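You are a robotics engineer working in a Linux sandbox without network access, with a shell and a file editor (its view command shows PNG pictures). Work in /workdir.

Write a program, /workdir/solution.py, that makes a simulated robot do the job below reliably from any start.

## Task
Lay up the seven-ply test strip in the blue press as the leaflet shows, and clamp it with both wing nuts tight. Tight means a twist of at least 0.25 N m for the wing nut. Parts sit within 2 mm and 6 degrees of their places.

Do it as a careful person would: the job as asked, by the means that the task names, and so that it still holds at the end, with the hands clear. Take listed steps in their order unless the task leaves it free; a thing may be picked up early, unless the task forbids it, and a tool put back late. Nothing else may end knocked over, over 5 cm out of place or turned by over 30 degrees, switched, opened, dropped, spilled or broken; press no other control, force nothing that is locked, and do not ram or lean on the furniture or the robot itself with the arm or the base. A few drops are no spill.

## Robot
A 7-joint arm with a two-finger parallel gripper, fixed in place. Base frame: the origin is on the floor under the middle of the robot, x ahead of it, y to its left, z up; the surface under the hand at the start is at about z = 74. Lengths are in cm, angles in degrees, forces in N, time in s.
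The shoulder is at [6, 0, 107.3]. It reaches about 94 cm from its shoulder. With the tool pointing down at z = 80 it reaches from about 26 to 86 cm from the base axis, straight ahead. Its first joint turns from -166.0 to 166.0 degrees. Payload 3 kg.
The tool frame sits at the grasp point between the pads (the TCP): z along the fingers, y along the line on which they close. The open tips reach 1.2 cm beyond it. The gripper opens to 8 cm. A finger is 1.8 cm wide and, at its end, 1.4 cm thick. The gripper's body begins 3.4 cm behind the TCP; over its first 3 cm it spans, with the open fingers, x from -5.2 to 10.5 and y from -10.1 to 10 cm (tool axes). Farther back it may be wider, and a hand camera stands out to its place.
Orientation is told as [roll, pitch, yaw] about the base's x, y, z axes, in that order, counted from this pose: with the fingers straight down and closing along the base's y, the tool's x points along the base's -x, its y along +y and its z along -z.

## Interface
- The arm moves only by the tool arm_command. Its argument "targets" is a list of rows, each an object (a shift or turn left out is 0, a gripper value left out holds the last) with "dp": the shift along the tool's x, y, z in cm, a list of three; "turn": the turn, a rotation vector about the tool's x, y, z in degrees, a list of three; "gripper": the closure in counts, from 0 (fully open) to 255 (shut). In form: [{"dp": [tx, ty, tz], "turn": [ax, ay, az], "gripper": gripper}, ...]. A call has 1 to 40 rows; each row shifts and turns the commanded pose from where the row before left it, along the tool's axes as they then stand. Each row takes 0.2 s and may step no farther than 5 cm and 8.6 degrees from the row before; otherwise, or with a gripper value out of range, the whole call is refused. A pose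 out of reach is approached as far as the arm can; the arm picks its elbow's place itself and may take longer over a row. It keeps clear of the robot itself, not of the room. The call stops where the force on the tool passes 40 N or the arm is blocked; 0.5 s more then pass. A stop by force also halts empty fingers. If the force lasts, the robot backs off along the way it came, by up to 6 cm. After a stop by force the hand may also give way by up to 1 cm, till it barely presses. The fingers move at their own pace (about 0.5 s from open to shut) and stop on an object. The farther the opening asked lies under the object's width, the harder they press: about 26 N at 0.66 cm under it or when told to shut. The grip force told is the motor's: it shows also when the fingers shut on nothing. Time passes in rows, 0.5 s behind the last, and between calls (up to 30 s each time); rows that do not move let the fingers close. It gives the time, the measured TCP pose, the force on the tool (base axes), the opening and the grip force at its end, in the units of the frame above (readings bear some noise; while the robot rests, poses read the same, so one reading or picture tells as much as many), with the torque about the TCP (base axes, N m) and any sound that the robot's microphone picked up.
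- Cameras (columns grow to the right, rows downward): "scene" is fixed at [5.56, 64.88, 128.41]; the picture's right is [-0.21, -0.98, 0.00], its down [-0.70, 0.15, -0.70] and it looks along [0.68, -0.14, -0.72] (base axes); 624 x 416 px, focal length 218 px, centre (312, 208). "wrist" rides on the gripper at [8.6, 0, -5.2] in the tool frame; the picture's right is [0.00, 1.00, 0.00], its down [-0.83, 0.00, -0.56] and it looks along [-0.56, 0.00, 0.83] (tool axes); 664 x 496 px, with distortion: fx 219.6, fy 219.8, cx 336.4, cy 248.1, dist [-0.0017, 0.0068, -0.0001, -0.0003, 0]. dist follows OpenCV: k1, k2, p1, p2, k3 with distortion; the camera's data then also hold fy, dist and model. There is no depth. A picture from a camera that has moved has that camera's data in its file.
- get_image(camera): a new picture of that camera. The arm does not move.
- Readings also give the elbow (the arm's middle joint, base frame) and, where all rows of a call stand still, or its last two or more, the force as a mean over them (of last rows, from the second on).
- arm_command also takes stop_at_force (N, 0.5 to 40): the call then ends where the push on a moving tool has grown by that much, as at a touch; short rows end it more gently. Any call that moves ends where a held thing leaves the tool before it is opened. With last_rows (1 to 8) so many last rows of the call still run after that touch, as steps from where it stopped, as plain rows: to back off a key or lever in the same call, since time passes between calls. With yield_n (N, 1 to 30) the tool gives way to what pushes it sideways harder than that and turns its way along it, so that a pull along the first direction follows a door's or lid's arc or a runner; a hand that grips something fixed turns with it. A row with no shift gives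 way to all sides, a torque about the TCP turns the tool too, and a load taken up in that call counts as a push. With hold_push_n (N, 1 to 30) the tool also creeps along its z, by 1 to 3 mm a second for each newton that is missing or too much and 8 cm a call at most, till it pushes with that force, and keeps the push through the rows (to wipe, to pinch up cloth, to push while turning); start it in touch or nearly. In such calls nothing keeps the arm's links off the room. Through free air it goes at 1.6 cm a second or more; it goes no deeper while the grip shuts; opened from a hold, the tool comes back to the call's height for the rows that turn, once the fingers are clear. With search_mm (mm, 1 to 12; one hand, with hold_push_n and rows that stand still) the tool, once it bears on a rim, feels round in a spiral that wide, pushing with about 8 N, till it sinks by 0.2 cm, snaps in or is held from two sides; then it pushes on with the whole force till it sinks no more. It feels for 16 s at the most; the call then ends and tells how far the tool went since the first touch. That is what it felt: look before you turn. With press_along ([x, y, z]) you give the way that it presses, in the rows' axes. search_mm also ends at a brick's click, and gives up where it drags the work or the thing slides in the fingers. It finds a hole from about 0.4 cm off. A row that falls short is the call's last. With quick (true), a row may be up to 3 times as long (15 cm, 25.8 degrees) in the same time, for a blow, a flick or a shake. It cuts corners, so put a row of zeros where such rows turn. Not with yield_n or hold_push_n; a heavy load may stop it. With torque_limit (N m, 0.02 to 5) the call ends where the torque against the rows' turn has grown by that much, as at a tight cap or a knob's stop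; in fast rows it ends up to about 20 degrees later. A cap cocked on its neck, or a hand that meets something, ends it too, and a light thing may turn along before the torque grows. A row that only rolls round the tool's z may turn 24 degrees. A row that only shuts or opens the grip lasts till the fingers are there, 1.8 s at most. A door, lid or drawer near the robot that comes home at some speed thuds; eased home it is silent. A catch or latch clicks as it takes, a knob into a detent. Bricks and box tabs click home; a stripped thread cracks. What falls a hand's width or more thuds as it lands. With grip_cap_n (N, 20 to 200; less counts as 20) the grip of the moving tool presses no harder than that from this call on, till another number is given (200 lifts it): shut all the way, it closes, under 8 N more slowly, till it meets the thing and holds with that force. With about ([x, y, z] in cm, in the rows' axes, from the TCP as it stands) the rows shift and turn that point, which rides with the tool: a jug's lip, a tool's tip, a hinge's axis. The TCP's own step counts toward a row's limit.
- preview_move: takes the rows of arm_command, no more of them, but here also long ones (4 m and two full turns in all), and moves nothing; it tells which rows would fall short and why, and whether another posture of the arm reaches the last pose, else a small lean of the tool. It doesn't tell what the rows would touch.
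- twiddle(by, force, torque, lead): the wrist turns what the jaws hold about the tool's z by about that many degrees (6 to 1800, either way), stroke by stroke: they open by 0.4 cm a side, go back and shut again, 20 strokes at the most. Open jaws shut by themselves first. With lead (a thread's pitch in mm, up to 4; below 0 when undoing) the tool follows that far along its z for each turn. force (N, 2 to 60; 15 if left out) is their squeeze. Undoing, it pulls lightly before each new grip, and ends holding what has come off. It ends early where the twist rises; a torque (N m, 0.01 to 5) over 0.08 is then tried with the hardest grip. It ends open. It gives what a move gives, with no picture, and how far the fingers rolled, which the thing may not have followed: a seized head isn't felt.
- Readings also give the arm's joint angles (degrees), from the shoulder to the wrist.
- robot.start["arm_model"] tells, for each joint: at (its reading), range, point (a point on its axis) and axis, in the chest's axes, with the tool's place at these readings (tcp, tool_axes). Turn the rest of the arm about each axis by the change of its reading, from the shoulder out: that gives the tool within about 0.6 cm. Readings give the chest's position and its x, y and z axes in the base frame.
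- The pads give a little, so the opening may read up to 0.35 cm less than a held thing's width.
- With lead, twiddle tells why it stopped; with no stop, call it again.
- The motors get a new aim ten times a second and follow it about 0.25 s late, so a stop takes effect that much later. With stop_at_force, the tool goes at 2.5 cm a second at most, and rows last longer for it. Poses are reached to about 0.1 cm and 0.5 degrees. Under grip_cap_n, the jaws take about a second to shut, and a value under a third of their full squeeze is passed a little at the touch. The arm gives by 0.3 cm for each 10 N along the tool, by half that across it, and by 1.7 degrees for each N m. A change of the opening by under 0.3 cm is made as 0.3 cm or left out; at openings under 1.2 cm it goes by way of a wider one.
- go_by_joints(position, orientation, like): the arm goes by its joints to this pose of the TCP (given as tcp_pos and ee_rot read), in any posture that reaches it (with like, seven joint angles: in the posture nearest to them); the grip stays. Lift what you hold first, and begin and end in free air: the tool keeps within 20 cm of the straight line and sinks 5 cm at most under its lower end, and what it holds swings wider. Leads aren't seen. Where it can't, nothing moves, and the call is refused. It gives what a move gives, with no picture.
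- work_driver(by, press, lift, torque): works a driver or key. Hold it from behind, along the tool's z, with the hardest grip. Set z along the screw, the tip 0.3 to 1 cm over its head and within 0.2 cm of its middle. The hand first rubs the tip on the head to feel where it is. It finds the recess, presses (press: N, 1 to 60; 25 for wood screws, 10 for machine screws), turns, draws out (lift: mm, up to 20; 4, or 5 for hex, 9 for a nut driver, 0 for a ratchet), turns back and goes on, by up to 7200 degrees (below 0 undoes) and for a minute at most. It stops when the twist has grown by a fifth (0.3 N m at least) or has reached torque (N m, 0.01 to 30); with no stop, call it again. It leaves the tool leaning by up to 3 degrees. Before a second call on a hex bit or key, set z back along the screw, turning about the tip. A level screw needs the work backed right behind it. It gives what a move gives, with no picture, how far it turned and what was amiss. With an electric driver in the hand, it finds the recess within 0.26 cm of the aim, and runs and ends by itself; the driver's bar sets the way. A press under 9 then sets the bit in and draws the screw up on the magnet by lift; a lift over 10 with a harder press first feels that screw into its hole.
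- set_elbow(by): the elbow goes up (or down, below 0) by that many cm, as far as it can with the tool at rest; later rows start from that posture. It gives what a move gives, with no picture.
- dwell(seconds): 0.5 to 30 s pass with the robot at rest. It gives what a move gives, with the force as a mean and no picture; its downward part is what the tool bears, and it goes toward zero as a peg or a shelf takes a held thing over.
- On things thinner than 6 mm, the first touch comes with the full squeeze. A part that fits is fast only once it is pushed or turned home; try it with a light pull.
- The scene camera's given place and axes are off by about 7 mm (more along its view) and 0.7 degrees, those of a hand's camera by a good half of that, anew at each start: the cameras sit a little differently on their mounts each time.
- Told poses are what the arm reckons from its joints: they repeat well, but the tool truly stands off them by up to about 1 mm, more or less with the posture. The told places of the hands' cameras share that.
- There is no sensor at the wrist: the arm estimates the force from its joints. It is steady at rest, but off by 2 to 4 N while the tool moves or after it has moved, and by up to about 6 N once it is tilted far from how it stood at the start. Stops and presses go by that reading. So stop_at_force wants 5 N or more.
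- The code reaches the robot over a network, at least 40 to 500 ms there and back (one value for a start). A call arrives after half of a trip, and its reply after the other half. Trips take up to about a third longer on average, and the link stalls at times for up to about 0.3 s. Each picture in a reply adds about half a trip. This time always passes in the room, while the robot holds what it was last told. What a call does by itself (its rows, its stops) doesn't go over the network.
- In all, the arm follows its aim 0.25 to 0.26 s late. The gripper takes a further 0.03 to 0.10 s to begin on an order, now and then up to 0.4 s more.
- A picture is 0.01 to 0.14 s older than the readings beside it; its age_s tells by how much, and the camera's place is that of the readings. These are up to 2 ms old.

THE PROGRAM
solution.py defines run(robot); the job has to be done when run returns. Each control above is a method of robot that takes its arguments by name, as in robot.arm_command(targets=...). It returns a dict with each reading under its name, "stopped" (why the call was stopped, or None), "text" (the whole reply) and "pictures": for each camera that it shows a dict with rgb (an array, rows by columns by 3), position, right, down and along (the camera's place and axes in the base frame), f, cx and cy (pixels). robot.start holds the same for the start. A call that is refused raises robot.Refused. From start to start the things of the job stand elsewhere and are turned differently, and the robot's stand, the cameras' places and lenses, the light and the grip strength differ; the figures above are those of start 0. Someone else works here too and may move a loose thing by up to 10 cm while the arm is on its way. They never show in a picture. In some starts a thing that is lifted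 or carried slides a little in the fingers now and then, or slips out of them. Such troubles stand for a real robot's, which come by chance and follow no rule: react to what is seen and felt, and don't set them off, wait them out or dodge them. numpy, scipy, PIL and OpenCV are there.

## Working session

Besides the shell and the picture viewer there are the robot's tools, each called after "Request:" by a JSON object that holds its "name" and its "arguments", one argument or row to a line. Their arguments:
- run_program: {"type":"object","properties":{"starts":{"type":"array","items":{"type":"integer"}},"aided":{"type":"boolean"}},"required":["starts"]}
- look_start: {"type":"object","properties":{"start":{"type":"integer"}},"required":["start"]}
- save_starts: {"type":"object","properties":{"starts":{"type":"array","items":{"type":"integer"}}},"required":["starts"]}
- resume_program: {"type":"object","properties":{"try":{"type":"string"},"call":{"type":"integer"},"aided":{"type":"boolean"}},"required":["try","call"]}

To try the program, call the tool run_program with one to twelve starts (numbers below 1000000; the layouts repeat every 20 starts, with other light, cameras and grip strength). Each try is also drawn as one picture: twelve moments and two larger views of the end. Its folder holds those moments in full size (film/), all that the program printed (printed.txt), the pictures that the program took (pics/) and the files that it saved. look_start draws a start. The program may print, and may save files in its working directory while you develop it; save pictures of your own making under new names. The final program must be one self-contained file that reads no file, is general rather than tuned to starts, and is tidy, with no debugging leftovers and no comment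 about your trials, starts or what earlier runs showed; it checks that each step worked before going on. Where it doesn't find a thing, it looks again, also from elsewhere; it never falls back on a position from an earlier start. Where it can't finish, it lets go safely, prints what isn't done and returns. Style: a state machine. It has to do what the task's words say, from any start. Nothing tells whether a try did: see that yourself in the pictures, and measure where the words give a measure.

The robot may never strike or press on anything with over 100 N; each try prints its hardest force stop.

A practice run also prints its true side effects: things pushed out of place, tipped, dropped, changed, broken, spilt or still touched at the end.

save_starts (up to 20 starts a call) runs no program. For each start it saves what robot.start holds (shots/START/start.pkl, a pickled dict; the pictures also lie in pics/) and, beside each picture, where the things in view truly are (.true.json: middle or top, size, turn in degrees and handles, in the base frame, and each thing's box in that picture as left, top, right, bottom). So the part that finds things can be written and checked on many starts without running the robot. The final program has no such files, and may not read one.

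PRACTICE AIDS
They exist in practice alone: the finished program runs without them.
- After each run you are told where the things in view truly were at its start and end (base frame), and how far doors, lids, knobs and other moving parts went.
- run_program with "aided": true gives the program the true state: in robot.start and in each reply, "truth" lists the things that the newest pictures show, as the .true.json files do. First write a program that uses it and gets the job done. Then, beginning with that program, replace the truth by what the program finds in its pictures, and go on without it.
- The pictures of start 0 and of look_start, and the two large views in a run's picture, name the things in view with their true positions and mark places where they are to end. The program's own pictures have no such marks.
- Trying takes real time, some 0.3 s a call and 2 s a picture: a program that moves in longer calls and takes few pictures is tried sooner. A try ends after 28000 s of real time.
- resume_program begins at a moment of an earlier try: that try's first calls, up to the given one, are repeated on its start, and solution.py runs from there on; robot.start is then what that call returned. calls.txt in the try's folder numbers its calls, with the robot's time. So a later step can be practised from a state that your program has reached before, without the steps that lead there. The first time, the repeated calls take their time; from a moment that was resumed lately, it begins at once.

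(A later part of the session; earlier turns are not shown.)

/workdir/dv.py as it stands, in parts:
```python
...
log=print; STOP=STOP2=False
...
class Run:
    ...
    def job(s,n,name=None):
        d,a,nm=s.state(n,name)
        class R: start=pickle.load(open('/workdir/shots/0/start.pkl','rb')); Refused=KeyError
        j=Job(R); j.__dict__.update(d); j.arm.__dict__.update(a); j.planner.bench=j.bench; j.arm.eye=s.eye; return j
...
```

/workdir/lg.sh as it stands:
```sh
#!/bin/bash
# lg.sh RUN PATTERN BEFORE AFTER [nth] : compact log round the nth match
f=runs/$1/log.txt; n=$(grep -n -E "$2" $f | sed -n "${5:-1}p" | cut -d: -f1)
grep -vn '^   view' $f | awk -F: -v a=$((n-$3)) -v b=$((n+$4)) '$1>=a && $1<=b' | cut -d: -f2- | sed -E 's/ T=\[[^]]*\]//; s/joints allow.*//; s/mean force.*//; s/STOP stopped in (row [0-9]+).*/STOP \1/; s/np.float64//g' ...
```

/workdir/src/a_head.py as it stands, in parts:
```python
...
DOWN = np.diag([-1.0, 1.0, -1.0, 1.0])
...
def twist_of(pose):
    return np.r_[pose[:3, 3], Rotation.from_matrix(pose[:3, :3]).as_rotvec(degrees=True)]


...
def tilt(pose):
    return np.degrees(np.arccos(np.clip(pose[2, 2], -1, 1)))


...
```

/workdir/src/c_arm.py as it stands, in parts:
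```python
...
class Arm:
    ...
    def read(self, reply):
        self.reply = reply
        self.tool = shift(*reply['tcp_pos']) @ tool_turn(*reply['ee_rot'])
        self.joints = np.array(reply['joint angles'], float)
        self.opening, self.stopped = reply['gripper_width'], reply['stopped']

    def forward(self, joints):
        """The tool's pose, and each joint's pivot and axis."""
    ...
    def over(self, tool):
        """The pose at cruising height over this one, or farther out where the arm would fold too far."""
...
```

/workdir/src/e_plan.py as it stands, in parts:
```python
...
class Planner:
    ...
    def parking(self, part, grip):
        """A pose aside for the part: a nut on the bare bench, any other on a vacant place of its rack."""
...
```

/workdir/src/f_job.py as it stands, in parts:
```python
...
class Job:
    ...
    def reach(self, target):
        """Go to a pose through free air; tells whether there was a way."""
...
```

Request:
{"name": "run_program", "arguments": {
  "starts": [4,9,0,1,5,6,16,17,18,19,3,14]
}}

```text
start 4: the program ran to its end; ended at 1753 s after 824 calls; force stops 0; side effects: none; picture: runs/022_start4/film.png
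truly, at the start (base frame, cm): face veneer middle [66.5, 7.9, 75.9], turned -62.0 degrees; crossband middle [11.0, 62.1, 76.0], turned -51.0 degrees; crossband middle [17.1, 55.2, 76.0], turned -49.0 degrees; crossband middle [23.2, 48.3, 76.0], turned -50.0 degrees; core veneer middle [73.6, 12.0, 75.9], turned -60.0 degrees; crossband middle [17.3, 67.6, 76.0], turned -46.0 degrees; crossband middle [23.4, 60.7, 76.0], turned -48.0 degrees; crossband middle [29.4, 53.7, 76.0], turned -49.0 degrees; core veneer middle [88.0, 19.9, 75.9], turned -61.0 degrees; crossband middle [23.5, 73.0, 76.0], turned -51.0 degrees; crossband middle [29.6, 66.1, 76.0], turned -50.0 degrees; crossband middle [35.7, 59.2, 76.0], turned -47.0 degrees; face veneer middle [80.7, 16.2, 75.9], turned -61.0 degrees; pressure plate middle [36.4, 33.4, 74.5], turned -41.0 degrees; clamp beam middle [49.1, 33.1, 75.5], turned -51.0 degrees; thick washer middle [29.9, 82.2, 75.8], turned -40.0 degrees
truly, at the end (base frame, cm): pressure plate middle [56.1, 40.7, 78.5], turned -45.0 degrees; clamp beam middle [56.2, 40.7, 80.5], turned -45.0 degrees; thick washer middle [46.5, 50.4, 82.2], turned -55.0 degrees; wing nut middle [46.5, 50.4, 83.7], turned -5.0 degrees; wide stick board middle [23.4, 60.7, 74.9], turned -49.0 degrees; nut board middle [37.6, 75.7, 74.8], turned -40.0 degrees; leaflet middle [77.4, 62.0, 87.3], turned -46.0 degrees
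laid 19 t 1752.7 ['the wing nut is not where it was']

start 9: the program ran to its end; ended at 1203 s after 636 calls; force stops 3, the hardest at 40 N; side effects: none; picture: runs/022_start9/film.png
truly, at the start (base frame, cm): face veneer middle [66.6, 7.5, 75.9], turned -52.0 degrees; crossband middle [1.7, 54.7, 76.0], turned -43.0 degrees; crossband middle [8.7, 48.7, 76.0], turned -41.0 degrees; crossband middle [15.7, 42.8, 76.0], turned -42.0 degrees; core veneer middle [72.9, 12.8, 75.9], turned -50.0 degrees; crossband middle [7.0, 61.0, 76.0], turned -38.0 degrees; crossband middle [14.0, 55.0, 76.0], turned -40.0 degrees; crossband middle [21.0, 49.1, 76.0], turned -40.0 degrees; core veneer middle [85.7, 23.0, 75.9], turned -51.0 degrees; crossband middle [12.4, 67.3, 76.0], turned -43.0 degrees; crossband middle [19.4, 61.4, 76.0], turned -42.0 degrees; crossband middle [26.4, 55.4, 76.0], turned -39.0 degrees; face veneer middle [79.2, 18.1, 75.9], turned -51.0 degrees; pressure plate middle [57.6, 40.0, 74.5], turned -51.0 degrees; clamp beam middle [34.1, 27.3, 75.5], turned -58.0 degrees; thick washer middle [16.7, 76.0, 75.8], turned -44.0 degrees
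truly, at the end (base frame, cm): face veneer middle [45.6, 37.2, 75.9], turned -45.0 degrees; crossband middle [40.6, 42.1, 76.9], turned -45.0 degrees; crossband middle [45.6, 37.2, 76.3], turned -45.0 degrees; crossband middle [40.6, 42.2, 76.3], turned -45.0 degrees; core veneer middle [45.6, 37.2, 76.6], turned -45.0 degrees; crossband middle [40.6, 42.1, 77.5], turned -45.0 degrees; crossband middle [45.5, 37.2, 76.9], turned -45.0 degrees; crossband middle [50.6, 32.1, 76.3], turned 135.0 degrees; core veneer middle [45.6, 37.1, 77.2], turned -45.0 degrees; crossband middle [50.6, 32.1, 77.5], turned 135.0 degrees; crossband middle [45.5, 37.2, 77.5], turned -45.0 degrees; crossband middle [50.6, 32.1, 76.9], turned 135.0 degrees; face veneer middle [45.6, 37.1, 77.9], turned -45.0 degrees; pressure plate middle [45.6, 37.2, 78.5], turned -45.0 degrees; clamp beam middle [45.6, 37.1, 80.5], turned -45.0 degrees; thick washer middle [55.4, 27.4, 82.2], turned -90.0 degrees
Not done: wing nut 1, wing nut 2, tightening the nuts.
laid 17 t 1202.4 ['the move was stopped: stopped in row 5: the held thing left ', 'the move was stopped: the held thing left the tool; the comm', 'it found no way there; nothing moved', 'it found no way there; nothing moved', 'it found no way there; nothing moved', 'it found no way there; nothing moved', 'it found no way there; nothing moved', 'it found no way there; nothing moved', 'it found no way there; nothing moved', 'it found no way there; nothing moved', 'it found no way there; nothing moved', 'it found no way there; nothing moved']

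start 0: the program ran to its end; ended at 1346 s after 711 calls; force stops 0; side effects: none; picture: runs/022_start0/film.png
truly, at the start (base frame, cm): face veneer middle [66.5, -4.2, 75.9], turned -51.0 degrees; crossband middle [10.2, 50.8, 76.0], turned -43.0 degrees; crossband middle [17.2, 44.8, 76.0], turned -41.0 degrees; crossband middle [24.2, 38.8, 76.0], turned -42.0 degrees; core veneer middle [72.7, 1.2, 75.9], turned -49.0 degrees; crossband middle [15.7, 57.1, 76.0], turned -38.0 degrees; crossband middle [22.6, 51.1, 76.0], turned -40.0 degrees; crossband middle [29.6, 45.0, 76.0], turned -41.0 degrees; core veneer middle [85.3, 11.7, 75.9], turned -50.0 degrees; crossband middle [21.1, 63.4, 76.0], turned -43.0 degrees; crossband middle [28.1, 57.3, 76.0], turned -42.0 degrees; crossband middle [35.0, 51.3, 76.0], turned -39.0 degrees; face veneer middle [78.8, 6.6, 75.9], turned -50.0 degrees; pressure plate middle [42.3, 21.0, 74.5], turned -39.0 degrees; clamp beam middle [45.4, 28.3, 75.5], turned -45.0 degrees; thick washer middle [28.2, 73.4, 75.8], turned -33.0 degrees
truly, at the end (base frame, cm): face veneer middle [56.3, 33.6, 75.9], turned -45.0 degrees; crossband middle [61.2, 28.6, 76.3], turned 135.0 degrees; crossband middle [56.2, 33.7, 76.3], turned -45.0 degrees; crossband middle [51.2, 38.6, 76.3], turned -45.0 degrees; core veneer middle [56.2, 33.7, 76.6], turned -45.0 degrees; crossband middle [61.2, 28.6, 76.9], turned 135.0 degrees; crossband middle [56.1, 33.6, 76.9], turned -45.0 degrees; crossband middle [51.2, 38.6, 76.9], turned -45.0 degrees; core veneer middle [56.2, 33.6, 77.2], turned -45.0 degrees; crossband middle [61.2, 28.6, 77.6], turned 135.0 degrees; crossband middle [56.1, 33.7, 77.6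], turned -45.0 degrees; crossband middle [51.2, 38.6, 77.6], turned -45.0 degrees; face veneer middle [56.2, 33.6, 77.9], turned -45.0 degrees; pressure plate middle [56.2, 33.6, 78.5], turned -45.0 degrees; clamp beam middle [56.2, 33.6, 80.5], turned -45.0 degrees; thick washer middle [46.5, 43.4, 82.2], turned -47.0 degrees
laid 19 t 1346.1 ['the move was stopped: stopped in row 5: the held thing left ']

start 1: the program ran to its end; ended at 1416 s after 722 calls; force stops 0; side effects: none; picture: runs/022_start1/film.png
truly, at the start (base frame, cm): face veneer middle [66.9, -2.8, 75.9], turned -34.0 degrees; crossband middle [6.1, 58.8, 76.0], turned -52.0 degrees; crossband middle [12.0, 51.8, 76.0], turned -50.0 degrees; crossband middle [18.0, 44.8, 76.0], turned -51.0 degrees; core veneer middle [71.3, 4.1, 75.9], turned -32.0 degrees; crossband middle [12.4, 64.2, 76.0], turned -47.0 degrees; crossband middle [18.3, 57.2, 76.0], turned -49.0 degrees; crossband middle [24.3, 50.2, 76.0], turned -49.0 degrees; core veneer middle [80.3, 17.8, 75.9], turned -33.0 degrees; crossband middle [18.7, 69.6, 76.0], turned -52.0 degrees; crossband middle [24.7, 62.6, 76.0], turned -51.0 degrees; crossband middle [30.6, 55.6, 76.0], turned -48.0 degrees; face veneer middle [75.6, 11.1, 75.9], turned -33.0 degrees; pressure plate middle [40.2, 23.2, 74.5], turned -44.0 degrees; clamp beam middle [45.9, 29.2, 75.5], turned -50.0 degrees; thick washer middle [25.3, 76.9, 75.8], turned -44.0 degrees
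truly, at the end (base frame, cm): crossband middle [47.7, 42.1, 77.6], turned -45.0 degrees; pressure plate middle [52.7, 37.1, 78.5], turned -45.0 degrees; clamp beam middle [52.7, 37.1, 80.5], turned -45.0 degrees; thick washer middle [43.0, 46.9, 82.2], turned -60.0 degrees; wing nut middle [42.9, 46.9, 83.7], turned 167.0 degrees; nut board middle [32.5, 70.0, 74.8], turned -44.0 degrees; wide stick board middle [18.3, 57.2, 74.9], turned -50.0 degrees; leaflet middle [74.7, 50.5, 87.3], turned -46.0 degrees
laid 19 t 1415.6 []

start 5: the program ran to its end; ended at 1385 s after 677 calls; force stops 0; side effects: none; picture: runs/022_start5/film.png
truly, at the start (base frame, cm): face veneer middle [41.6, -32.9, 75.9], turned -74.0 degrees; crossband middle [33.8, 57.6, 76.0], turned -91.0 degrees; crossband middle [34.1, 48.4, 76.0], turned -89.0 degrees; crossband middle [34.3, 39.2, 76.0], turned -90.0 degrees; core veneer middle [49.4, -30.4, 75.9], turned -72.0 degrees; crossband middle [42.1, 57.8, 76.0], turned -86.0 degrees; crossband middle [42.4, 48.6, 76.0], turned -88.0 degrees; crossband middle [42.6, 39.4, 76.0], turned -88.0 degrees; core veneer middle [65.1, -25.7, 75.9], turned -73.0 degrees; crossband middle [50.4, 58.0, 76.0], turned -91.0 degrees; crossband middle [50.7, 48.8, 76.0], turned -90.0 degrees; crossband middle [50.9, 39.6, 76.0], turned -87.0 degrees; face veneer middle [57.2, -27.8, 75.9], turned -73.0 degrees; pressure plate middle [34.0, 3.0, 74.5], turned -98.0 degrees; clamp beam middle [43.3, 8.5, 75.5], turned -88.0 degrees; thick washer middle [62.4, 58.7, 75.8], turned -93.0 degrees
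truly, at the end (base frame, cm): face veneer middle [53.5, 9.0, 75.9], turned -90.0 degrees; crossband middle [53.5, 1.9, 76.9], turned 90.0 degrees; crossband middle [53.6, 1.9, 76.3], turned 90.0 degrees; crossband middle [53.6, 16.1, 76.3], turned -90.0 degrees; core veneer middle [53.5, 9.0, 76.6], turned -90.0 degrees; crossband middle [53.5, 9.1, 77.5], turned -90.0 degrees; crossband middle [53.5, 16.1, 76.9], turned -90.0 degrees; crossband middle [53.5, 9.1, 76.3], turned -90.0 degrees; core veneer middle [53.5, 9.0, 77.2], turned -90.0 degrees; crossband middle [53.5, 1.9, 77.6], turned 90.0 degrees; crossband middle [53.5, 16.1, 77.5], turned -90.0 degrees; crossband middle [53.5, 9.1, 76.9], turned -90.0 degrees; face veneer middle [53.5, 8.9, 77.9], turned -90.0 degrees; pressure plate middle [53.5, 9.0, 78.5], turned -90.0 degrees; clamp beam middle [53.5, 9.0, 80.5], turned -90.0 degrees; thick washer middle [53.5, -4.8, 82.2], turned -121.0 degrees
laid 19 t 1385.2 []

start 6: the program ran to its end; ended at 1457 s after 755 calls; force stops 0; side effects: none; picture: runs/022_start6/film.png
truly, at the start (base frame, cm): face veneer middle [58.2, 3.5, 75.9], turned -71.0 degrees; crossband middle [-1.4, 59.3, 76.0], turned -52.0 degrees; crossband middle [4.7, 52.4, 76.0], turned -49.0 degrees; crossband middle [10.7, 45.4, 76.0], turned -50.0 degrees; core veneer middle [65.9, 6.4, 75.9], turned -69.0 degrees; crossband middle [4.9, 64.7, 76.0], turned -47.0 degrees; crossband middle [10.9, 57.8, 76.0], turned -49.0 degrees; crossband middle [17.0, 50.8, 76.0], turned -49.0 degrees; core veneer middle [81.3, 12.0, 75.9], turned -70.0 degrees; crossband middle [11.2, 70.2, 76.0], turned -52.0 degrees; crossband middle [17.2, 63.2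, 76.0], turned -51.0 degrees; crossband middle [23.2, 56.3, 76.0], turned -47.0 degrees; face veneer middle [73.5, 9.4, 75.9], turned -70.0 degrees; pressure plate middle [27.8, 27.4, 74.5], turned -48.0 degrees; clamp beam middle [39.9, 27.4, 75.5], turned -40.0 degrees; thick washer middle [25.8, 74.9, 75.8], turned -48.0 degrees
truly, at the end (base frame, cm): face veneer middle [45.6, 37.2, 75.9], turned -45.0 degrees; core veneer middle [45.6, 37.2, 76.6], turned -45.0 degrees; crossband middle [40.6, 42.1, 77.6], turned -45.0 degrees; crossband middle [50.7, 32.1, 76.3], turned 135.0 degrees; core veneer middle [45.6, 37.2, 77.2], turned -45.0 degrees; crossband middle [50.7, 32.1, 77.6], turned 135.0 degrees; crossband middle [45.6, 37.2, 77.6], turned -45.0 degrees; crossband middle [50.6, 32.1, 76.9], turned 135.0 degrees; face veneer middle [45.6, 37.1, 77.9], turned -45.0 degrees; pressure plate middle [45.6, 37.2, 78.5], turned -45.0 degrees; clamp beam middle [45.6, 37.2, 80.5], turned -45.0 degrees; thick washer middle [55.4, 27.3, 82.2], turned -93.0 degrees; thick washer middle [35.8, 46.9, 82.2], turned -38.0 degrees; wing nut middle [55.4, 27.4, 83.7], turned -57.0 degrees; wing nut middle [35.9, 46.9, 83.7], turned 44.0 degrees; long stick board middle [69.7, 7.8, 74.9], turned -70.0 degrees
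laid 19 t 1457.0 ['the move was stopped: stopped in row 6: the held thing left ']

start 16: the program ran to its end; ended at 1527 s after 796 calls; force stops 0; side effects: none; picture: runs/022_start16/film.png
truly, at the start (base frame, cm): face veneer middle [53.4, -46.5, 75.9], turned -102.0 degrees; crossband middle [48.0, 31.0, 76.0], turned -90.0 degrees; crossband middle [48.4, 21.8, 76.0], turned -88.0 degrees; crossband middle [48.8, 12.6, 76.0], turned -89.0 degrees; core veneer middle [61.4, -47.9, 75.9], turned -100.0 degrees; crossband middle [56.3, 31.3, 76.0], turned -85.0 degrees; crossband middle [56.7, 22.1, 76.0], turned -87.0 degrees; crossband middle [57.1, 12.9, 76.0], turned -87.0 degrees; core veneer middle [77.5, -51.1, 75.9], turned -101.0 degrees; crossband middle [64.6, 31.7, 76.0], turned -90.0 degrees; crossband middle [65.0, 22.5, 76.0], turned -89.0 degrees; crossband middle [65.4, 13.3, 76.0], turned -86.0 degrees; face veneer middle [69.5, -49.3, 75.9], turned -101.0 degrees; pressure plate middle [49.2, -14.3, 74.5], turned -79.0 degrees; clamp beam middle [58.1, -10.7, 75.5], turned -89.0 degrees; thick washer middle [75.9, 27.4, 75.8], turned -94.0 degrees
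truly, at the end (base frame, cm): crossband middle [68.5, -15.9, 76.3], turned -90.0 degrees; crossband middle [68.5, -8.9, 76.3], turned -90.0 degrees; crossband middle [68.5, -15.9, 76.9], turned -90.0 degrees; core veneer middle [68.5, -16.0, 77.2], turned -90.0 degrees; crossband middle [68.5, -15.9, 77.6], turned -90.0 degrees; crossband middle [68.5, -8.9, 77.6], turned -90.0 degrees; face veneer middle [68.5, -16.0, 77.9], turned -90.0 degrees; pressure plate middle [68.5, -16.0, 78.5], turned -90.0 degrees; clamp beam middle [68.5, -16.0, 80.5], turned -90.0 degrees; thick washer middle [68.5, -29.8, 82.2], turned -157.0 degrees; thick washer middle [68.5, -2.2, 82.2], turned -118.0 degrees; wing nut middle [68.5, -29.8, 83.7], turned -90.0 degrees; wing nut middle [68.5, -2.2, 83.7], turned 99.0 degrees; nut board middle [75.3, 17.5, 74.8], turned -94.0 degrees; wide stick board middle [56.7, 22.1, 74.9], turned -87.0 degrees; leaflet middle [99.5, -16.4, 87.3], turned -91.0 degrees
laid 19 t 1527.3 ['the core veneer is not where it was', 'the clamp beam does not go over the stud', 'the clamp beam does not lie right']

start 17: the program ran to its end; ended at 834 s after 501 calls; force stops 1, the hardest at 40 N; side effects: none; picture: runs/022_start17/film.png
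truly, at the start (base frame, cm): face veneer middle [29.1, -38.3, 75.9], turned -92.0 degrees; crossband middle [28.3, 36.4, 76.0], turned -85.0 degrees; crossband middle [29.5, 27.3, 76.0], turned -83.0 degrees; crossband middle [30.7, 18.2, 76.0], turned -84.0 degrees; core veneer middle [37.3, -38.3, 75.9], turned -90.0 degrees; crossband middle [36.6, 37.5, 76.0], turned -80.0 degrees; crossband middle [37.8, 28.4, 76.0], turned -82.0 degrees; crossband middle [38.9, 19.2, 76.0], turned -82.0 degrees; core veneer middle [53.7, -38.7, 75.9], turned -91.0 degrees; crossband middle [44.8, 38.6, 76.0], turned -85.0 degrees; crossband middle [46.0, 29.4, 76.0], turned -84.0 degrees; crossband middle [47.2, 20.3, 76.0], turned -81.0 degrees; face veneer middle [45.5, -38.3, 75.9], turned -91.0 degrees; pressure plate middle [29.6, -0.4, 74.5], turned 78.0 degrees; clamp beam middle [38.4, -6.6, 75.5], turned -89.0 degrees; thick washer middle [65.6, 39.3, 75.8], turned -94.0 degrees
truly, at the end (base frame, cm): face veneer middle [48.5, -6.0, 75.9], turned -90.0 degrees; core veneer middle [48.4, -6.0, 76.6], turned -90.0 degrees; crossband middle [48.5, -13.1, 76.3], turned 90.0 degrees; core veneer middle [48.5, -6.1, 77.2], turned -90.0 degrees; crossband middle [48.5, -13.1, 77.5], turned 90.0 degrees; crossband middle [48.5, -13.1, 76.9], turned 90.0 degrees; face veneer middle [48.5, -5.9, 77.9], turned -90.0 degrees; pressure plate middle [48.5, -5.9, 78.5], turned 90.0 degrees; clamp beam middle [48.5, -6.1, 80.5], turned -90.0 degrees; thick washer middle [48.5, -19.7, 82.2], turned -155.0 degrees; thick washer middle [48.4, 7.8, 82.2], turned -123.0 degrees; wing nut middle [55.7, 38.3, 75.0], turned -2.0 degrees; wing nut middle [29.1, -16.9, 75.0],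 turned 144.0 degrees; long stick board middle [41.4, -38.5, 74.9], turned -91.0 degrees
Not done: wing nut 1, wing nut 2, tightening the nuts.
laid 17 t 834.4 ['it found no way there; nothing moved', 'it found no way there; nothing moved', 'it found no way there; nothing moved', 'it found no way there; nothing moved', 'it found no way there; nothing moved', 'it found no way there; nothing moved', 'it found no way there; nothing moved', 'it found no way there; nothing moved', 'it found no way there; nothing moved', 'it found no way there; nothing moved', 'it found no way there; nothing moved', 'it found no way there; nothing moved', 'it found no way there; nothing moved', 'it found no way there; nothing moved', 'it found no way there; nothing moved']

start 18: the program ran to its end; ended at 803 s after 507 calls; force stops 0; side effects: none; picture: runs/022_start18/film.png
truly, at the start (base frame, cm): face veneer middle [46.4, -26.8, 75.9], turned -95.0 degrees; crossband middle [35.4, 53.5, 76.0], turned -91.0 degrees; crossband middle [35.6, 44.3, 76.0], turned -88.0 degrees; crossband middle [35.9, 35.1, 76.0], turned -90.0 degrees; core veneer middle [54.6, -27.3, 75.9], turned -93.0 degrees; crossband middle [43.7, 53.7, 76.0], turned -86.0 degrees; crossband middle [43.9, 44.5, 76.0], turned -88.0 degrees; crossband middle [44.2, 35.3, 76.0], turned -88.0 degrees; core veneer middle [70.9, -28.6, 75.9], turned -94.0 degrees; crossband middle [52.0, 53.9, 76.0], turned -91.0 degrees; crossband middle [52.2, 44.7, 76.0], turned -90.0 degrees; crossband middle [52.5, 35.5, 76.0], turned -87.0 degrees; face veneer middle [62.8, -27.7, 75.9], turned -94.0 degrees; pressure plate middle [33.5, 6.8, 74.5], turned -87.0 degrees; clamp beam middle [42.6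, 5.1, 75.5], turned -88.0 degrees; thick washer middle [60.0, 58.4, 75.8], turned -88.0 degrees
truly, at the end (base frame, cm): face veneer middle [53.6, 9.1, 75.9], turned -90.0 degrees; crossband middle [53.5, 16.1, 76.3], turned -90.0 degrees; core veneer middle [53.5, 9.0, 76.6], turned -90.0 degrees; crossband middle [53.6, 16.1, 76.9], turned -90.0 degrees; core veneer middle [53.5, 9.1, 77.2], turned -90.0 degrees; crossband middle [53.5, 16.1, 77.5], turned -90.0 degrees; face veneer middle [53.5, 9.0, 77.9], turned -90.0 degrees; pressure plate middle [53.5, 9.0, 78.5], turned -90.0 degrees; clamp beam middle [53.5, 9.0, 80.5], turned -90.0 degrees; thick washer middle [53.5, -4.7, 82.2], turned -120.0 degrees; thick washer middle [53.5, 22.8, 82.2], turned -120.0 degrees; wing nut middle [32.2, 23.3, 75.0], turned -101.0 degrees; wing nut middle [34.3, 12.0, 75.0], turned 33.0 degrees; wide stick board middle [43.9, 44.5, 74.9], turned -88.0 degrees
Not done: wing nut 1, wing nut 2, tightening the nuts.
laid 17 t 803.2 ['it found no way there; nothing moved', 'it found no way there; nothing moved', 'it found no way there; nothing moved', 'it found no way there; nothing moved', 'it found no way there; nothing moved', 'it found no way there; nothing moved', 'it found no way there; nothing moved', 'it found no way there; nothing moved', 'it found no way there; nothing moved', 'it found no way there; nothing moved', 'it found no way there; nothing moved', 'it found no way there; nothing moved', 'it found no way there; nothing moved', 'it found no way there; nothing moved', 'it found no way there; nothing moved']

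start 19: the program ran to its end; ended at 1338 s after 685 calls; force stops 0; side effects: none; picture: runs/022_start19/film.png
truly, at the start (base frame, cm): face veneer middle [69.1, -6.8, 75.9], turned -24.0 degrees; crossband middle [3.6, 52.5, 76.0], turned -49.0 degrees; crossband middle [10.0, 45.9, 76.0], turned -46.0 degrees; crossband middle [16.4, 39.3, 76.0], turned -47.0 degrees; core veneer middle [72.3, 0.7, 75.9], turned -23.0 degrees; crossband middle [9.6, 58.3, 76.0], turned -44.0 degrees; crossband middle [16.0, 51.7, 76.0], turned -46.0 degrees; crossband middle [22.4, 45.0, 76.0], turned -46.0 degrees; core veneer middle [78.9, 15.8, 75.9], turned -24.0 degrees; crossband middle [15.6, 64.0, 76.0], turned -49.0 degrees; crossband middle [22.0, 57.4, 76.0], turned -48.0 degrees; crossband middle [28.4, 50.8, 76.0], turned -45.0 degrees; face veneer middle [75.4, 8.4, 75.9], turned -24.0 degrees; pressure plate middle [35.4, 19.5, 74.5], turned -39.0 degrees; clamp beam middle [39.8, 27.2, 75.5], turned -44.0 degrees; thick washer middle [23.2, 70.4, 75.8], turned -44.0 degrees
truly, at the end (base frame, cm): face veneer middle [49.2, 33.6, 75.9], turned -45.0 degrees; core veneer middle [49.2, 33.6, 76.6], turned -45.0 degrees; core veneer middle [49.2, 33.6, 77.2], turned -45.0 degrees; face veneer middle [49.1, 33.6, 77.9], turned -45.0 degrees; pressure plate middle [49.1, 33.6, 78.5], turned -45.0 degrees; clamp beam middle [49.1, 33.6, 80.5], turned -45.0 degrees; thick washer middle [59.0, 23.8, 82.2], turned -91.0 degrees; wing nut middle [58.9, 23.8, 83.7], turned 40.0 degrees; wing nut middle [39.4, 43.3, 83.8], turned 55.0 degrees; long stick board middle [74.0, 4.5, 74.9], turned -24.0 degrees; leaflet middle [65.0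, 54.0, 87.3], turned -43.0 degrees
laid 19 t 1337.8 []

start 3: the program ran to its end; ended at 1526 s after 760 calls; force stops 0; side effects: none; picture: runs/022_start3/film.png
truly, at the start (base frame, cm): face veneer middle [42.3, -40.4, 75.9], turned -86.0 degrees; crossband middle [37.4, 39.7, 76.0], turned -90.0 degrees; crossband middle [37.7, 30.6, 76.0], turned -88.0 degrees; crossband middle [38.1, 21.4, 76.0], turned -89.0 degrees; core veneer middle [50.4, -39.5, 75.9], turned -84.0 degrees; crossband middle [45.7, 40.0, 76.0], turned -86.0 degrees; crossband middle [46.0, 30.9, 76.0], turned -87.0 degrees; crossband middle [46.4, 21.7, 76.0], turned -88.0 degrees; core veneer middle [66.8, -38.1, 75.9], turned -85.0 degrees; crossband middle [54.0, 40.3, 76.0], turned -90.0 degrees; crossband middle [54.3, 31.1, 76.0], turned -89.0 degrees; crossband middle [54.6, 22.0, 76.0], turned -86.0 degrees; face veneer middle [58.6, -38.6, 75.9], turned -85.0 degrees; pressure plate middle [41.3, 1.5, 74.5], turned -90.0 degrees; clamp beam middle [49.2, -2.4, 75.5], turned -89.0 degrees; wing nut middle [66.0, 12.7, 75.1], turned 9.0 degrees
truly, at the end (base frame, cm): face veneer middle [58.5, -6.0, 75.9], turned -90.0 degrees; crossband middle [58.5, 1.1, 76.9], turned -90.0 degrees; crossband middle [58.5, -5.9, 76.3], turned -90.0 degrees; crossband middle [58.6, 1.1, 76.3], turned -90.0 degrees; crossband middle [58.5, 1.1, 77.6], turned -90.0 degrees; crossband middle [58.5, -5.9, 76.9], turned -90.0 degrees; crossband middle [58.5, -5.9, 77.6], turned -90.0 degrees; face veneer middle [58.5, -6.0, 77.9], turned -90.0 degrees; pressure plate middle [58.6, -6.0, 78.5], turned -90.0 degrees; clamp beam middle [58.6, -6.1, 80.5],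 turned -90.0 degrees; thick washer middle [58.4, 7.8, 82.3], turned -115.0 degrees; wing nut middle [58.5, -19.8, 83.7], turned -18.0 degrees; wing nut middle [58.5, 7.8, 83.7], turned 163.0 degrees; leaflet middle [85.9, -7.5, 87.3], turned -79.0 degrees; wide stick board middle [46.0, 30.9, 74.9], turned -88.0 degrees; nut board middle [78.3, 29.3, 74.8], turned -84.0 degrees
laid 19 t 1526.4 ['the crossband 2 of ply 6 does not go in', 'the crossband 3 of ply 6 does not go in', 'the crossband 3 of ply 6 does not go in']

start 14: the program ran to its end; ended at 1386 s after 696 calls; force stops 0; side effects: none; picture: runs/022_start14/film.png
truly, at the start (base frame, cm): face veneer middle [55.0, 4.4, 75.9], turned -51.0 degrees; crossband middle [-1.0, 55.9, 76.0], turned -43.0 degrees; crossband middle [6.0, 50.0, 76.0], turned -40.0 degrees; crossband middle [13.0, 44.1, 76.0], turned -41.0 degrees; core veneer middle [61.2, 9.7, 75.9], turned -49.0 degrees; crossband middle [4.3, 62.3, 76.0], turned -38.0 degrees; crossband middle [11.4, 56.3, 76.0], turned -40.0 degrees; crossband middle [18.4, 50.4, 76.0], turned -40.0 degrees; core veneer middle [73.8, 20.2, 75.9], turned -50.0 degrees; crossband middle [9.7, 68.6, 76.0], turned -43.0 degrees; crossband middle [16.7, 62.7, 76.0], turned -42.0 degrees; crossband middle [23.8, 56.8, 76.0], turned -39.0 degrees; face veneer middle [67.4, 15.2, 75.9], turned -50.0 degrees; pressure plate middle [29.7, 22.5, 74.5], turned -51.0 degrees; clamp beam middle [35.7, 28.4, 75.5], turned 131.0 degrees; wing nut middle [3.5, 76.0, 75.0], turned 6.0 degrees
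truly, at the end (base frame, cm): face veneer middle [42.1, 40.7, 75.9], turned -45.0 degrees; crossband middle [37.1, 45.6, 76.9], turned -45.0 degrees; crossband middle [42.0, 40.7, 76.3], turned -45.0 degrees; crossband middle [37.1, 45.7, 76.3], turned -45.0 degrees; core veneer middle [42.1, 40.6, 76.6], turned -45.0 degrees; crossband middle [42.0, 40.7, 76.9], turned -45.0 degrees; core veneer middle [42.1, 40.6, 77.2], turned -45.0 degrees; crossband middle [47.1, 35.6, 76.9], turned -45.0 degrees; face veneer middle [42.1, 40.7, 77.9], turned -45.0 degrees; pressure plate middle [42.0, 40.7, 78.5], turned -45.0 degrees; clamp beam middle [42.1, 40.6, 80.5], turned 135.0 degrees; thick washer middle [32.3, 50.5, 82.3], turned -61.0 degrees; wing nut middle [32.3, 50.4, 83.7], turned 60.0 degrees; wing nut middle [51.8, 30.9, 83.7], turned 65.0 degrees; wide stick board middle [11.4, 56.3, 74.9], turned -40.0 degrees; nut board middle [23.0, 71.1, 74.8], turned -45.0 degrees
laid 19 t 1386.3 []
```

```bash
cd /workdir && W=200 ./lg.sh 022_start17 'no way there' 16 6; echo; W=200 ./lg.sh 022_start18 'no way there' 14 6
```

```text
   #445 arm t=784 p=[29.36, -16.61, 87.62] r=[0.2, 47.9, 54.4] F=[2.5, 2.2, -1.4] w=6.90 g=0  
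  locate [ 28.38 -17.9   74.97  35.08 107.43 106.61] 0.9145945686511743 
   #447 arm t=785 p=[29.37, -16.5, 79.07] r=[0.1, 48.3, 54.2] F=[1.0, -0.6, -1.4] w=6.90 g=0  
  locate [ 28.4  -17.91  74.98  35.15 107.6  106.42] 0.8955647518088999 
== grasp [17 laid] after call 448 t=785 cpu=107
   #449 arm t=788 p=[29.43, -16.52, 75.59] r=[0.2, 48.2, 54.3] F=[0.4, 1.3, -2.1] w=6.90 g=0  
   #450 arm t=790 p=[29.39, -16.56, 75.51] r=[0.2, 48.5, 54.3] F=[1.3, 1.0, -0.5] w=5.32 g=40  
   #451 arm t=792 p=[29.35, -16.48, 87.6] r=[0.3, 48.5, 54.3] F=[1.1, -0.5, -2.0] w=5.32 g=40  
== carry [17 laid] after call 451 t=792 cpu=107
  in hand [ 0.02 -0.01  0.01 -0.   -0.    0.  ] 0.89 
   #453 go_by_joints REFUSED it found no way there; nothing moved
  TROUBLE it found no way there; nothing moved
== recover [17 laid] after call 452 t=792 cpu=108
   #453 dwe t=794 p=[29.39, -16.48, 87.57] r=[0.2, 48.5, 54.3] F=[1.4, -0.5, -2.0] w=5.32 g=40  
== carry [17 laid] after call 453 t=794 cpu=108

  locate [33.56 13.17 74.87 88.7  25.13 25.41] 0.8831553545999351 
   #453 arm t=762 p=[34.54, 11.72, 79.08] r=[0.4, -32.0, 121.8] F=[0.0, 0.7, 1.2] w=6.90 g=0  
  locate [33.55 13.2  74.83 88.08 24.96 25.29] 0.7493477540019765 
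== grasp [17 laid] after call 454 t=762 cpu=100
   #455 arm t=764 p=[34.43, 11.77, 75.57] r=[0.2, -31.5, 122.0] F=[-1.8, -0.6, -0.2] w=6.90 g=0  
   #456 arm t=766 p=[34.45, 11.78, 75.55] r=[0.4, -31.3, 121.9] F=[-1.0, 0.5, 0.9] w=5.30 g=44  
   #457 arm t=767 p=[34.39, 11.82, 87.63] r=[0.4, -31.2, 121.8] F=[0.6, 0.8, 0.0] w=5.30 g=44  
== carry [17 laid] after call 457 t=767 cpu=100
  in hand [-0.02 -0.07 -0.08  0.    0.   -0.  ] 0.6 
   #459 go_by_joints REFUSED it found no way there; nothing moved
  TROUBLE it found no way there; nothing moved
== recover [17 laid] after call 458 t=767 cpu=100
   #459 dwe t=769 p=[34.43, 11.83, 87.59] r=[0.3, -31.2, 121.8] F=[1.0, 0.6, -0.4] w=5.30 g=44  
== carry [17 laid] after call 459 t=769 cpu=100
```

```bash
cd /workdir && grep -h '^  sound' runs/022*/log.txt | awk '{print $2}' | sort -n | uniq -c | awk '{printf "%s:%s ",$2,$1}'; echo; grep -n -E 'TROUBLE|== (drag|park)|passed|40 N' runs/022_start9/log.txt | cut -c1-150 | head -20; grep -n -E 'STOP' runs/022_start17/log.txt | grep -v -E 'grown|touch' | cut -c1-330 | head -5
```

```text
-0.08:1 -0.07:2 -0.06:3 -0.05:11 -0.04:26 -0.03:36 -0.02:49 -0.01:27 0.0:12 0.01:1 0.02:2 0.03:3 0.04:3 0.05:1 0.06:1 0.07:1 0.1:1 
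436:  TROUBLE the move was stopped: stopped in row 5: the held thing left the tool; the commanded pose is now the measured one
694:== drag [13 laid] after call 348 t=651 cpu=128
723:  TROUBLE the move was stopped: the held thing left the tool; the commanded pose is now the measured one
819:== park [14 laid] after call 411 t=796 cpu=141
976:== park [17 laid] after call 494 t=930 cpu=167
1018:== park [17 laid] after call 516 t=979 cpu=184
1060:== park [17 laid] after call 538 t=1028 cpu=200
1102:== park [17 laid] after call 560 t=1075 cpu=215
1104:   #562 arm t=1080 p=[40.48, 24.63, 75.34] r=[-0.5, -1.2, 70.1] F=[-1.4, -0.1, -0.2] T=[0.08, -0.2, 0.11] w=5.31 g=23 STOP stopped in row 5: the 
1105:   #563 arm t=1081 p=[40.48, 24.64, 75.34] r=[-0.5, -1.2, 70.1] F=[-1.6, 0.0, -0.2] T=[0.09, -0.21, 0.08] w=6.43 g=0  mean force: [-1.6, 0.03, 0.
1106:   #564 arm t=1083 p=[40.52, 24.63, 87.63] r=[-0.5, -1.3, 70.2] F=[-0.2, -0.3, 0.8] T=[0.04, -0.04, 0.04] w=6.40 g=0  joints allow a turn about t
1109:   #565 arm t=1084 p=[40.49, 24.65, 87.61] r=[-0.5, -1.2, 70.2] F=[-0.3, -0.3, 0.6] T=[0.04, -0.05, 0.04] w=8.00 g=0  mean force: [-0.32, -0.23, 
1110:   #566 go_ t=1087 p=[40.21, 24.22, 86.46] r=[0.1, -0.2, -14.7] F=[-1.1, 0.8, 0.3] T=[-0.09, -0.19, 0.13] w=8.00 g=0  stops so far: 1, the hardes
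1113:   #568 go_ t=1090 p=[40.2, 24.26, 86.46] r=[-0.2, 0.0, 65.1] F=[-0.6, -0.4, 0.6] T=[0.01, -0.1, 0.08] w=8.00 g=0  stops so far: 1, the hardest a
1116:   #570 go_ t=1094 p=[40.24, 24.24, 86.46] r=[-0.2, -0.1, 145.4] F=[-0.6, -0.2, -0.2] T=[0.08, -0.13, 0.0] w=8.00 g=0  stops so far: 1, the harde
1123:   #572 go_ t=1113 p=[40.41, 24.84, 87.58] r=[0.0, 23.8, -109.1] F=[-0.1, -0.8, 0.5] T=[0.12, 0.09, 0.08] w=8.00 g=0  stops so far: 1, the hardes
1124:   #573 arm t=1114 p=[40.44, 24.82, 87.57] r=[0.0, 23.8, -109.2] F=[-0.3, -0.8, 0.6] T=[0.1, 0.05, 0.11] w=6.91 g=0  mean force: [-0.36, -0.79, 0
1128:   #575 arm t=1116 p=[40.4, 24.82, 79.05] r=[0.2, 23.8, -109.1] F=[-0.9, -0.7, 1.1] T=[0.08, -0.12, 0.12] w=6.91 g=0  joints allow a turn about t
1133:   #577 arm t=1118 p=[40.42, 24.8, 75.54] r=[0.1, 23.8, -109.1] F=[-2.9, -0.7, 5.0] T=[0.02, -0.21, 0.23] w=6.91 g=0  joints allow a turn about t
1134:   #578 arm t=1120 p=[40.39, 24.78, 75.56] r=[0.3, 24.2, -109.0] F=[-2.3, -0.2, 3.3] T=[0.04, -0.19, 0.16] w=5.33 g=23  mean force: [-2.17, -0.43
73:   #31 arm t=66 p=[48.5, -6.0, 77.02] r=[0.2, 0.0, 90.1] F=[-0.2, -0.4, 4.1] T=[0.04, 0.16, 0.15] w=0.00 g=31 STOP stopped in row 16: the force on the tool changed by as much as was asked; the commanded pose now lies on the row's line, as far along as the tool got joints allow a turn about the tool's z of: [260.0, -160.0] | s
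125:   #51 arm t=130 p=[48.4, -6.01, 77.33] r=[-0.1, 0.2, -89.9] F=[0.4, -0.3, 1.2] T=[0.04, -0.02, -0.07] w=0.00 g=28 STOP stopped in row 16: the force on the tool changed by as much as was asked; the commanded pose now lies on the row's line, as far along as the tool got joints allow a turn about the tool's z of: [80.0, -340.0
157:   #67 arm t=157 p=[48.44, 1.1, 77.39] r=[0.3, 0.1, 89.9] F=[0.3, -1.7, -1.2] T=[-0.01, 0.05, -0.1] w=5.07 g=40 STOP stopped in row 8: the force on the tool changed by as much as was asked; the commanded pose now lies on the row's line, as far along as the tool got joints allow a turn about the tool's z of: [260.0, -170.0] |
167:   #74 arm t=170 p=[48.42, 1.06, 77.65] r=[0.0, -0.3, 89.9] F=[-1.3, -0.8, 1.6] T=[0.03, -0.03, 0.18] w=0.00 g=28 STOP stopped in row 16: the force on the tool changed by as much as was asked; the commanded pose now lies on the row's line, as far along as the tool got joints allow a turn about the tool's z of: [260.0, -170.0
199:   #90 arm t=195 p=[48.44, -5.94, 77.41] r=[0.2, 0.1, 90.1] F=[0.0, -3.8, -0.9] T=[0.22, 0.01, 0.0] w=5.07 g=40 STOP stopped in row 8: the force on the tool changed by as much as was asked; the commanded pose now lies on the row's line, as far along as the tool got joints allow a turn about the tool's z of: [260.0, -160.0] |
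```

```bash
cd /workdir && W=150 ./lg.sh 022_start17 'stops so far' 12 3; echo; W=150 ./lg.sh 022_start9 'stops so far: 1' 9 1;  echo; W=150 ./lg.sh 022_start9 'stops so far: 2' 5 1; W=150 ./lg.sh 022_start9 'stops so far: 3' 5 1; grep -m1 'stops so far' runs/022_start17/log.txt | cut -c100-700
```

```text
   #479 go_by_joints REFUSED it found no way there; nothing moved
  TROUBLE it found no way there; nothing moved
== recover [17 laid] after call 478 t=820 cpu=115
   #479 dwe t=822 p=[29.39, -16.48, 87.57] r=[0.2, 48.5, 54.3] F=[1.2, -0.4, -1.6] w=5.32 g=40  
== carry [17 laid] after call 479 t=822 cpu=115
  in hand [ 0.  0. -0. -0. -0.  0.] 0.89 
   #481 go_by_joints REFUSED it found no way there; nothing moved
  TROUBLE it found no way there; nothing moved
== give_up [17 laid] after call 480 t=822 cpu=115
   #481 go_by_joints REFUSED it found no way there; nothing moved
   #481 arm t=829 p=[29.37, -16.56, 75.51] r=[0.2, 48.4, 54.3] F=[0.3, -0.4, -1.9] w=5.32 g=40 STOP row 16
   #482 arm t=830 p=[29.37, -16.57, 75.5] r=[0.2, 48.4, 54.3] F=[0.5, -0.4, -1.7] w=6.43 g=0  
   #483 arm t=832 p=[29.39, -16.52, 87.58] r=[0.3, 48.3, 54.4] F=[0.9, 1.1, -1.7] w=6.43 g=0  
== finish [17 laid] after call 483 t=832 cpu=116

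  in hand [ 0.02  0.08 -0.06  0.   -0.   -0.  ] 0.88 
   #559 go_ t=1075 p=[40.48, 24.64, 87.58] r=[-0.5, -0.9, 69.8] F=[-0.9, -1.4, 0.4] w=5.31 g=23  
  in hand [ 0.03  0.01 -0.02  0.   -0.   -0.  ] 0.88 
== park [17 laid] after call 560 t=1075 cpu=215
   #561 arm t=1078 p=[40.54, 24.69, 77.36] r=[-0.6, -1.2, 70.1] F=[-0.3, -0.3, -0.3] w=5.31 g=23  
   #562 arm t=1080 p=[40.48, 24.63, 75.34] r=[-0.5, -1.2, 70.1] F=[-1.4, -0.1, -0.2] w=5.31 g=23 STOP row 5
   #563 arm t=1081 p=[40.48, 24.64, 75.34] r=[-0.5, -1.2, 70.1] F=[-1.6, 0.0, -0.2] w=6.43 g=0  

   #597 arm t=1162 p=[38.95, 21.91, 79.15] r=[-0.3, -31.8, 51.1] F=[-0.4, -0.3, 1.5] w=6.91 g=0  
  locate [ 40.02  23.24  74.95  86.56 -30.55 -30.58] 0.8723532386480419 
== grasp [17 laid] after call 598 t=1162 cpu=240
   #599 arm t=1165 p=[38.95, 22.04, 75.59] r=[-0.3, -31.7, 51.1] F=[-0.1, -0.2, 1.2] w=6.91 g=0 STOP row 4
   #600 arm t=1166 p=[38.96, 22.04, 75.57] r=[-0.3, -31.7, 51.1] F=[0.0, -0.4, 1.2] w=5.33 g=23  
  in hand [ 0.02 -0.01 -0.02 -0.    0.    0.  ] 0.66 
   #621 go_by_joints REFUSED it found no way there; nothing moved
  TROUBLE it found no way there; nothing moved
== give_up [17 laid] after call 620 t=1189 cpu=245
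   #621 go_by_joints REFUSED it found no way there; nothing moved
   #621 arm t=1196 p=[38.94, 22.01, 75.65] r=[-0.2, -31.7, 51.0] F=[-1.6, -1.1, 0.2] w=5.33 g=23 STOP row 16
   #622 arm t=1198 p=[38.96, 22.03, 75.6] r=[-0.3, -31.7, 51.1] F=[-1.1, -0.5, 0.3] w=6.45 g=0  
-0.4] w=5.32 g=40 STOP stopped in row 16: the force on the tool passed its limit at 40 N (the readings are from after the stop); the commanded pose is now the measured one joints allow a turn about the tool's z of: [120.0, -200.0] | stops so far: 1, the hardest at 40 N | stopped in row 16: the force on the tool passed its limit at 40 N (the readings are from after the stop); the commanded pose is now the measured one
```

```bash
cd /workdir && cat > t5.py <<'E'
from dv import *
import dv; dv.log=lambda *a:None
for s in (17,18,9):
    r=Run('022_start%d'%s); L=open(r.dir+'/log.txt').read()
    n,=re.findall(r'== recover \[\d+ laid\] after call (\d+)',L[L.index('no way there'):])[:1]; j=r.job(int(n),'recover'); a=j.arm
    print(s,n,'joints',a.joints,'tool',twist_of(a.tool@DOWN))
    def sw(q): print('  swing',q,twist_of(a.forward(q)[0]@DOWN)); 
    a.swing=sw
    if j.holding:
        g=j.planner.parking(j.part,j.grip); print('  tilt',tilt(g),g[:3,3]); j.reach(a.over(g@j.grip.hold))
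E
python t5.py;  W=150 ./lg.sh 022_start9 'no way there' 5 1
```

```text
17 452 joints [-13.2  -6.2   0.2 163.6 -52.7  60.  -24.4] tool [ 29.35 -16.48  87.6  -22.67  44.85  50.8 ]
  tilt 7.999999988105607 [ 34.44 -18.01  74.14]
  swing [ -39.36  -11.19    0.    166.96   73.42   33.3  -135.54] [ 34.18 -18.15  87.6    8.94 -33.47  28.79]
18 458 joints [  11.4   -9.8   -0.1  163.5   41.3   46.9 -144.8] tool [ 34.39  11.82  87.63  33.26 -17.97 118.35]
  tilt 7.999999990692043 [39.55 13.03 74.14]
  swing [ 40.44  -0.64   0.   158.25 -71.98  55.09 -27.76] [ 39.24  13.42  87.6  -57.    27.1  118.9 ]
9 602 joints [  39.3   -0.3    1.6  153.1  128.7    6.5 -137.5] tool [ 38.94  21.98  87.61  13.94 -29.63  49.7 ]
  tilt 7.999999990631209 [39.87 23.07 74.14]
  swing [ 17.55   6.02   0.   148.88  68.51  56.09  30.73] [ 39.94  22.69  87.6   30.63  44.12 -64.81]
   #601 arm t=1168 p=[38.94, 21.98, 87.61] r=[-0.2, -31.7, 51.1] F=[-0.4, -0.9, -0.6] w=5.33 g=23  
== carry [17 laid] after call 601 t=1168 cpu=240
  in hand [ 0.02  0.07 -0.05  0.    0.    0.  ] 0.75 
   #603 go_by_joints REFUSED it found no way there; nothing moved
  TROUBLE it found no way there; nothing moved
```

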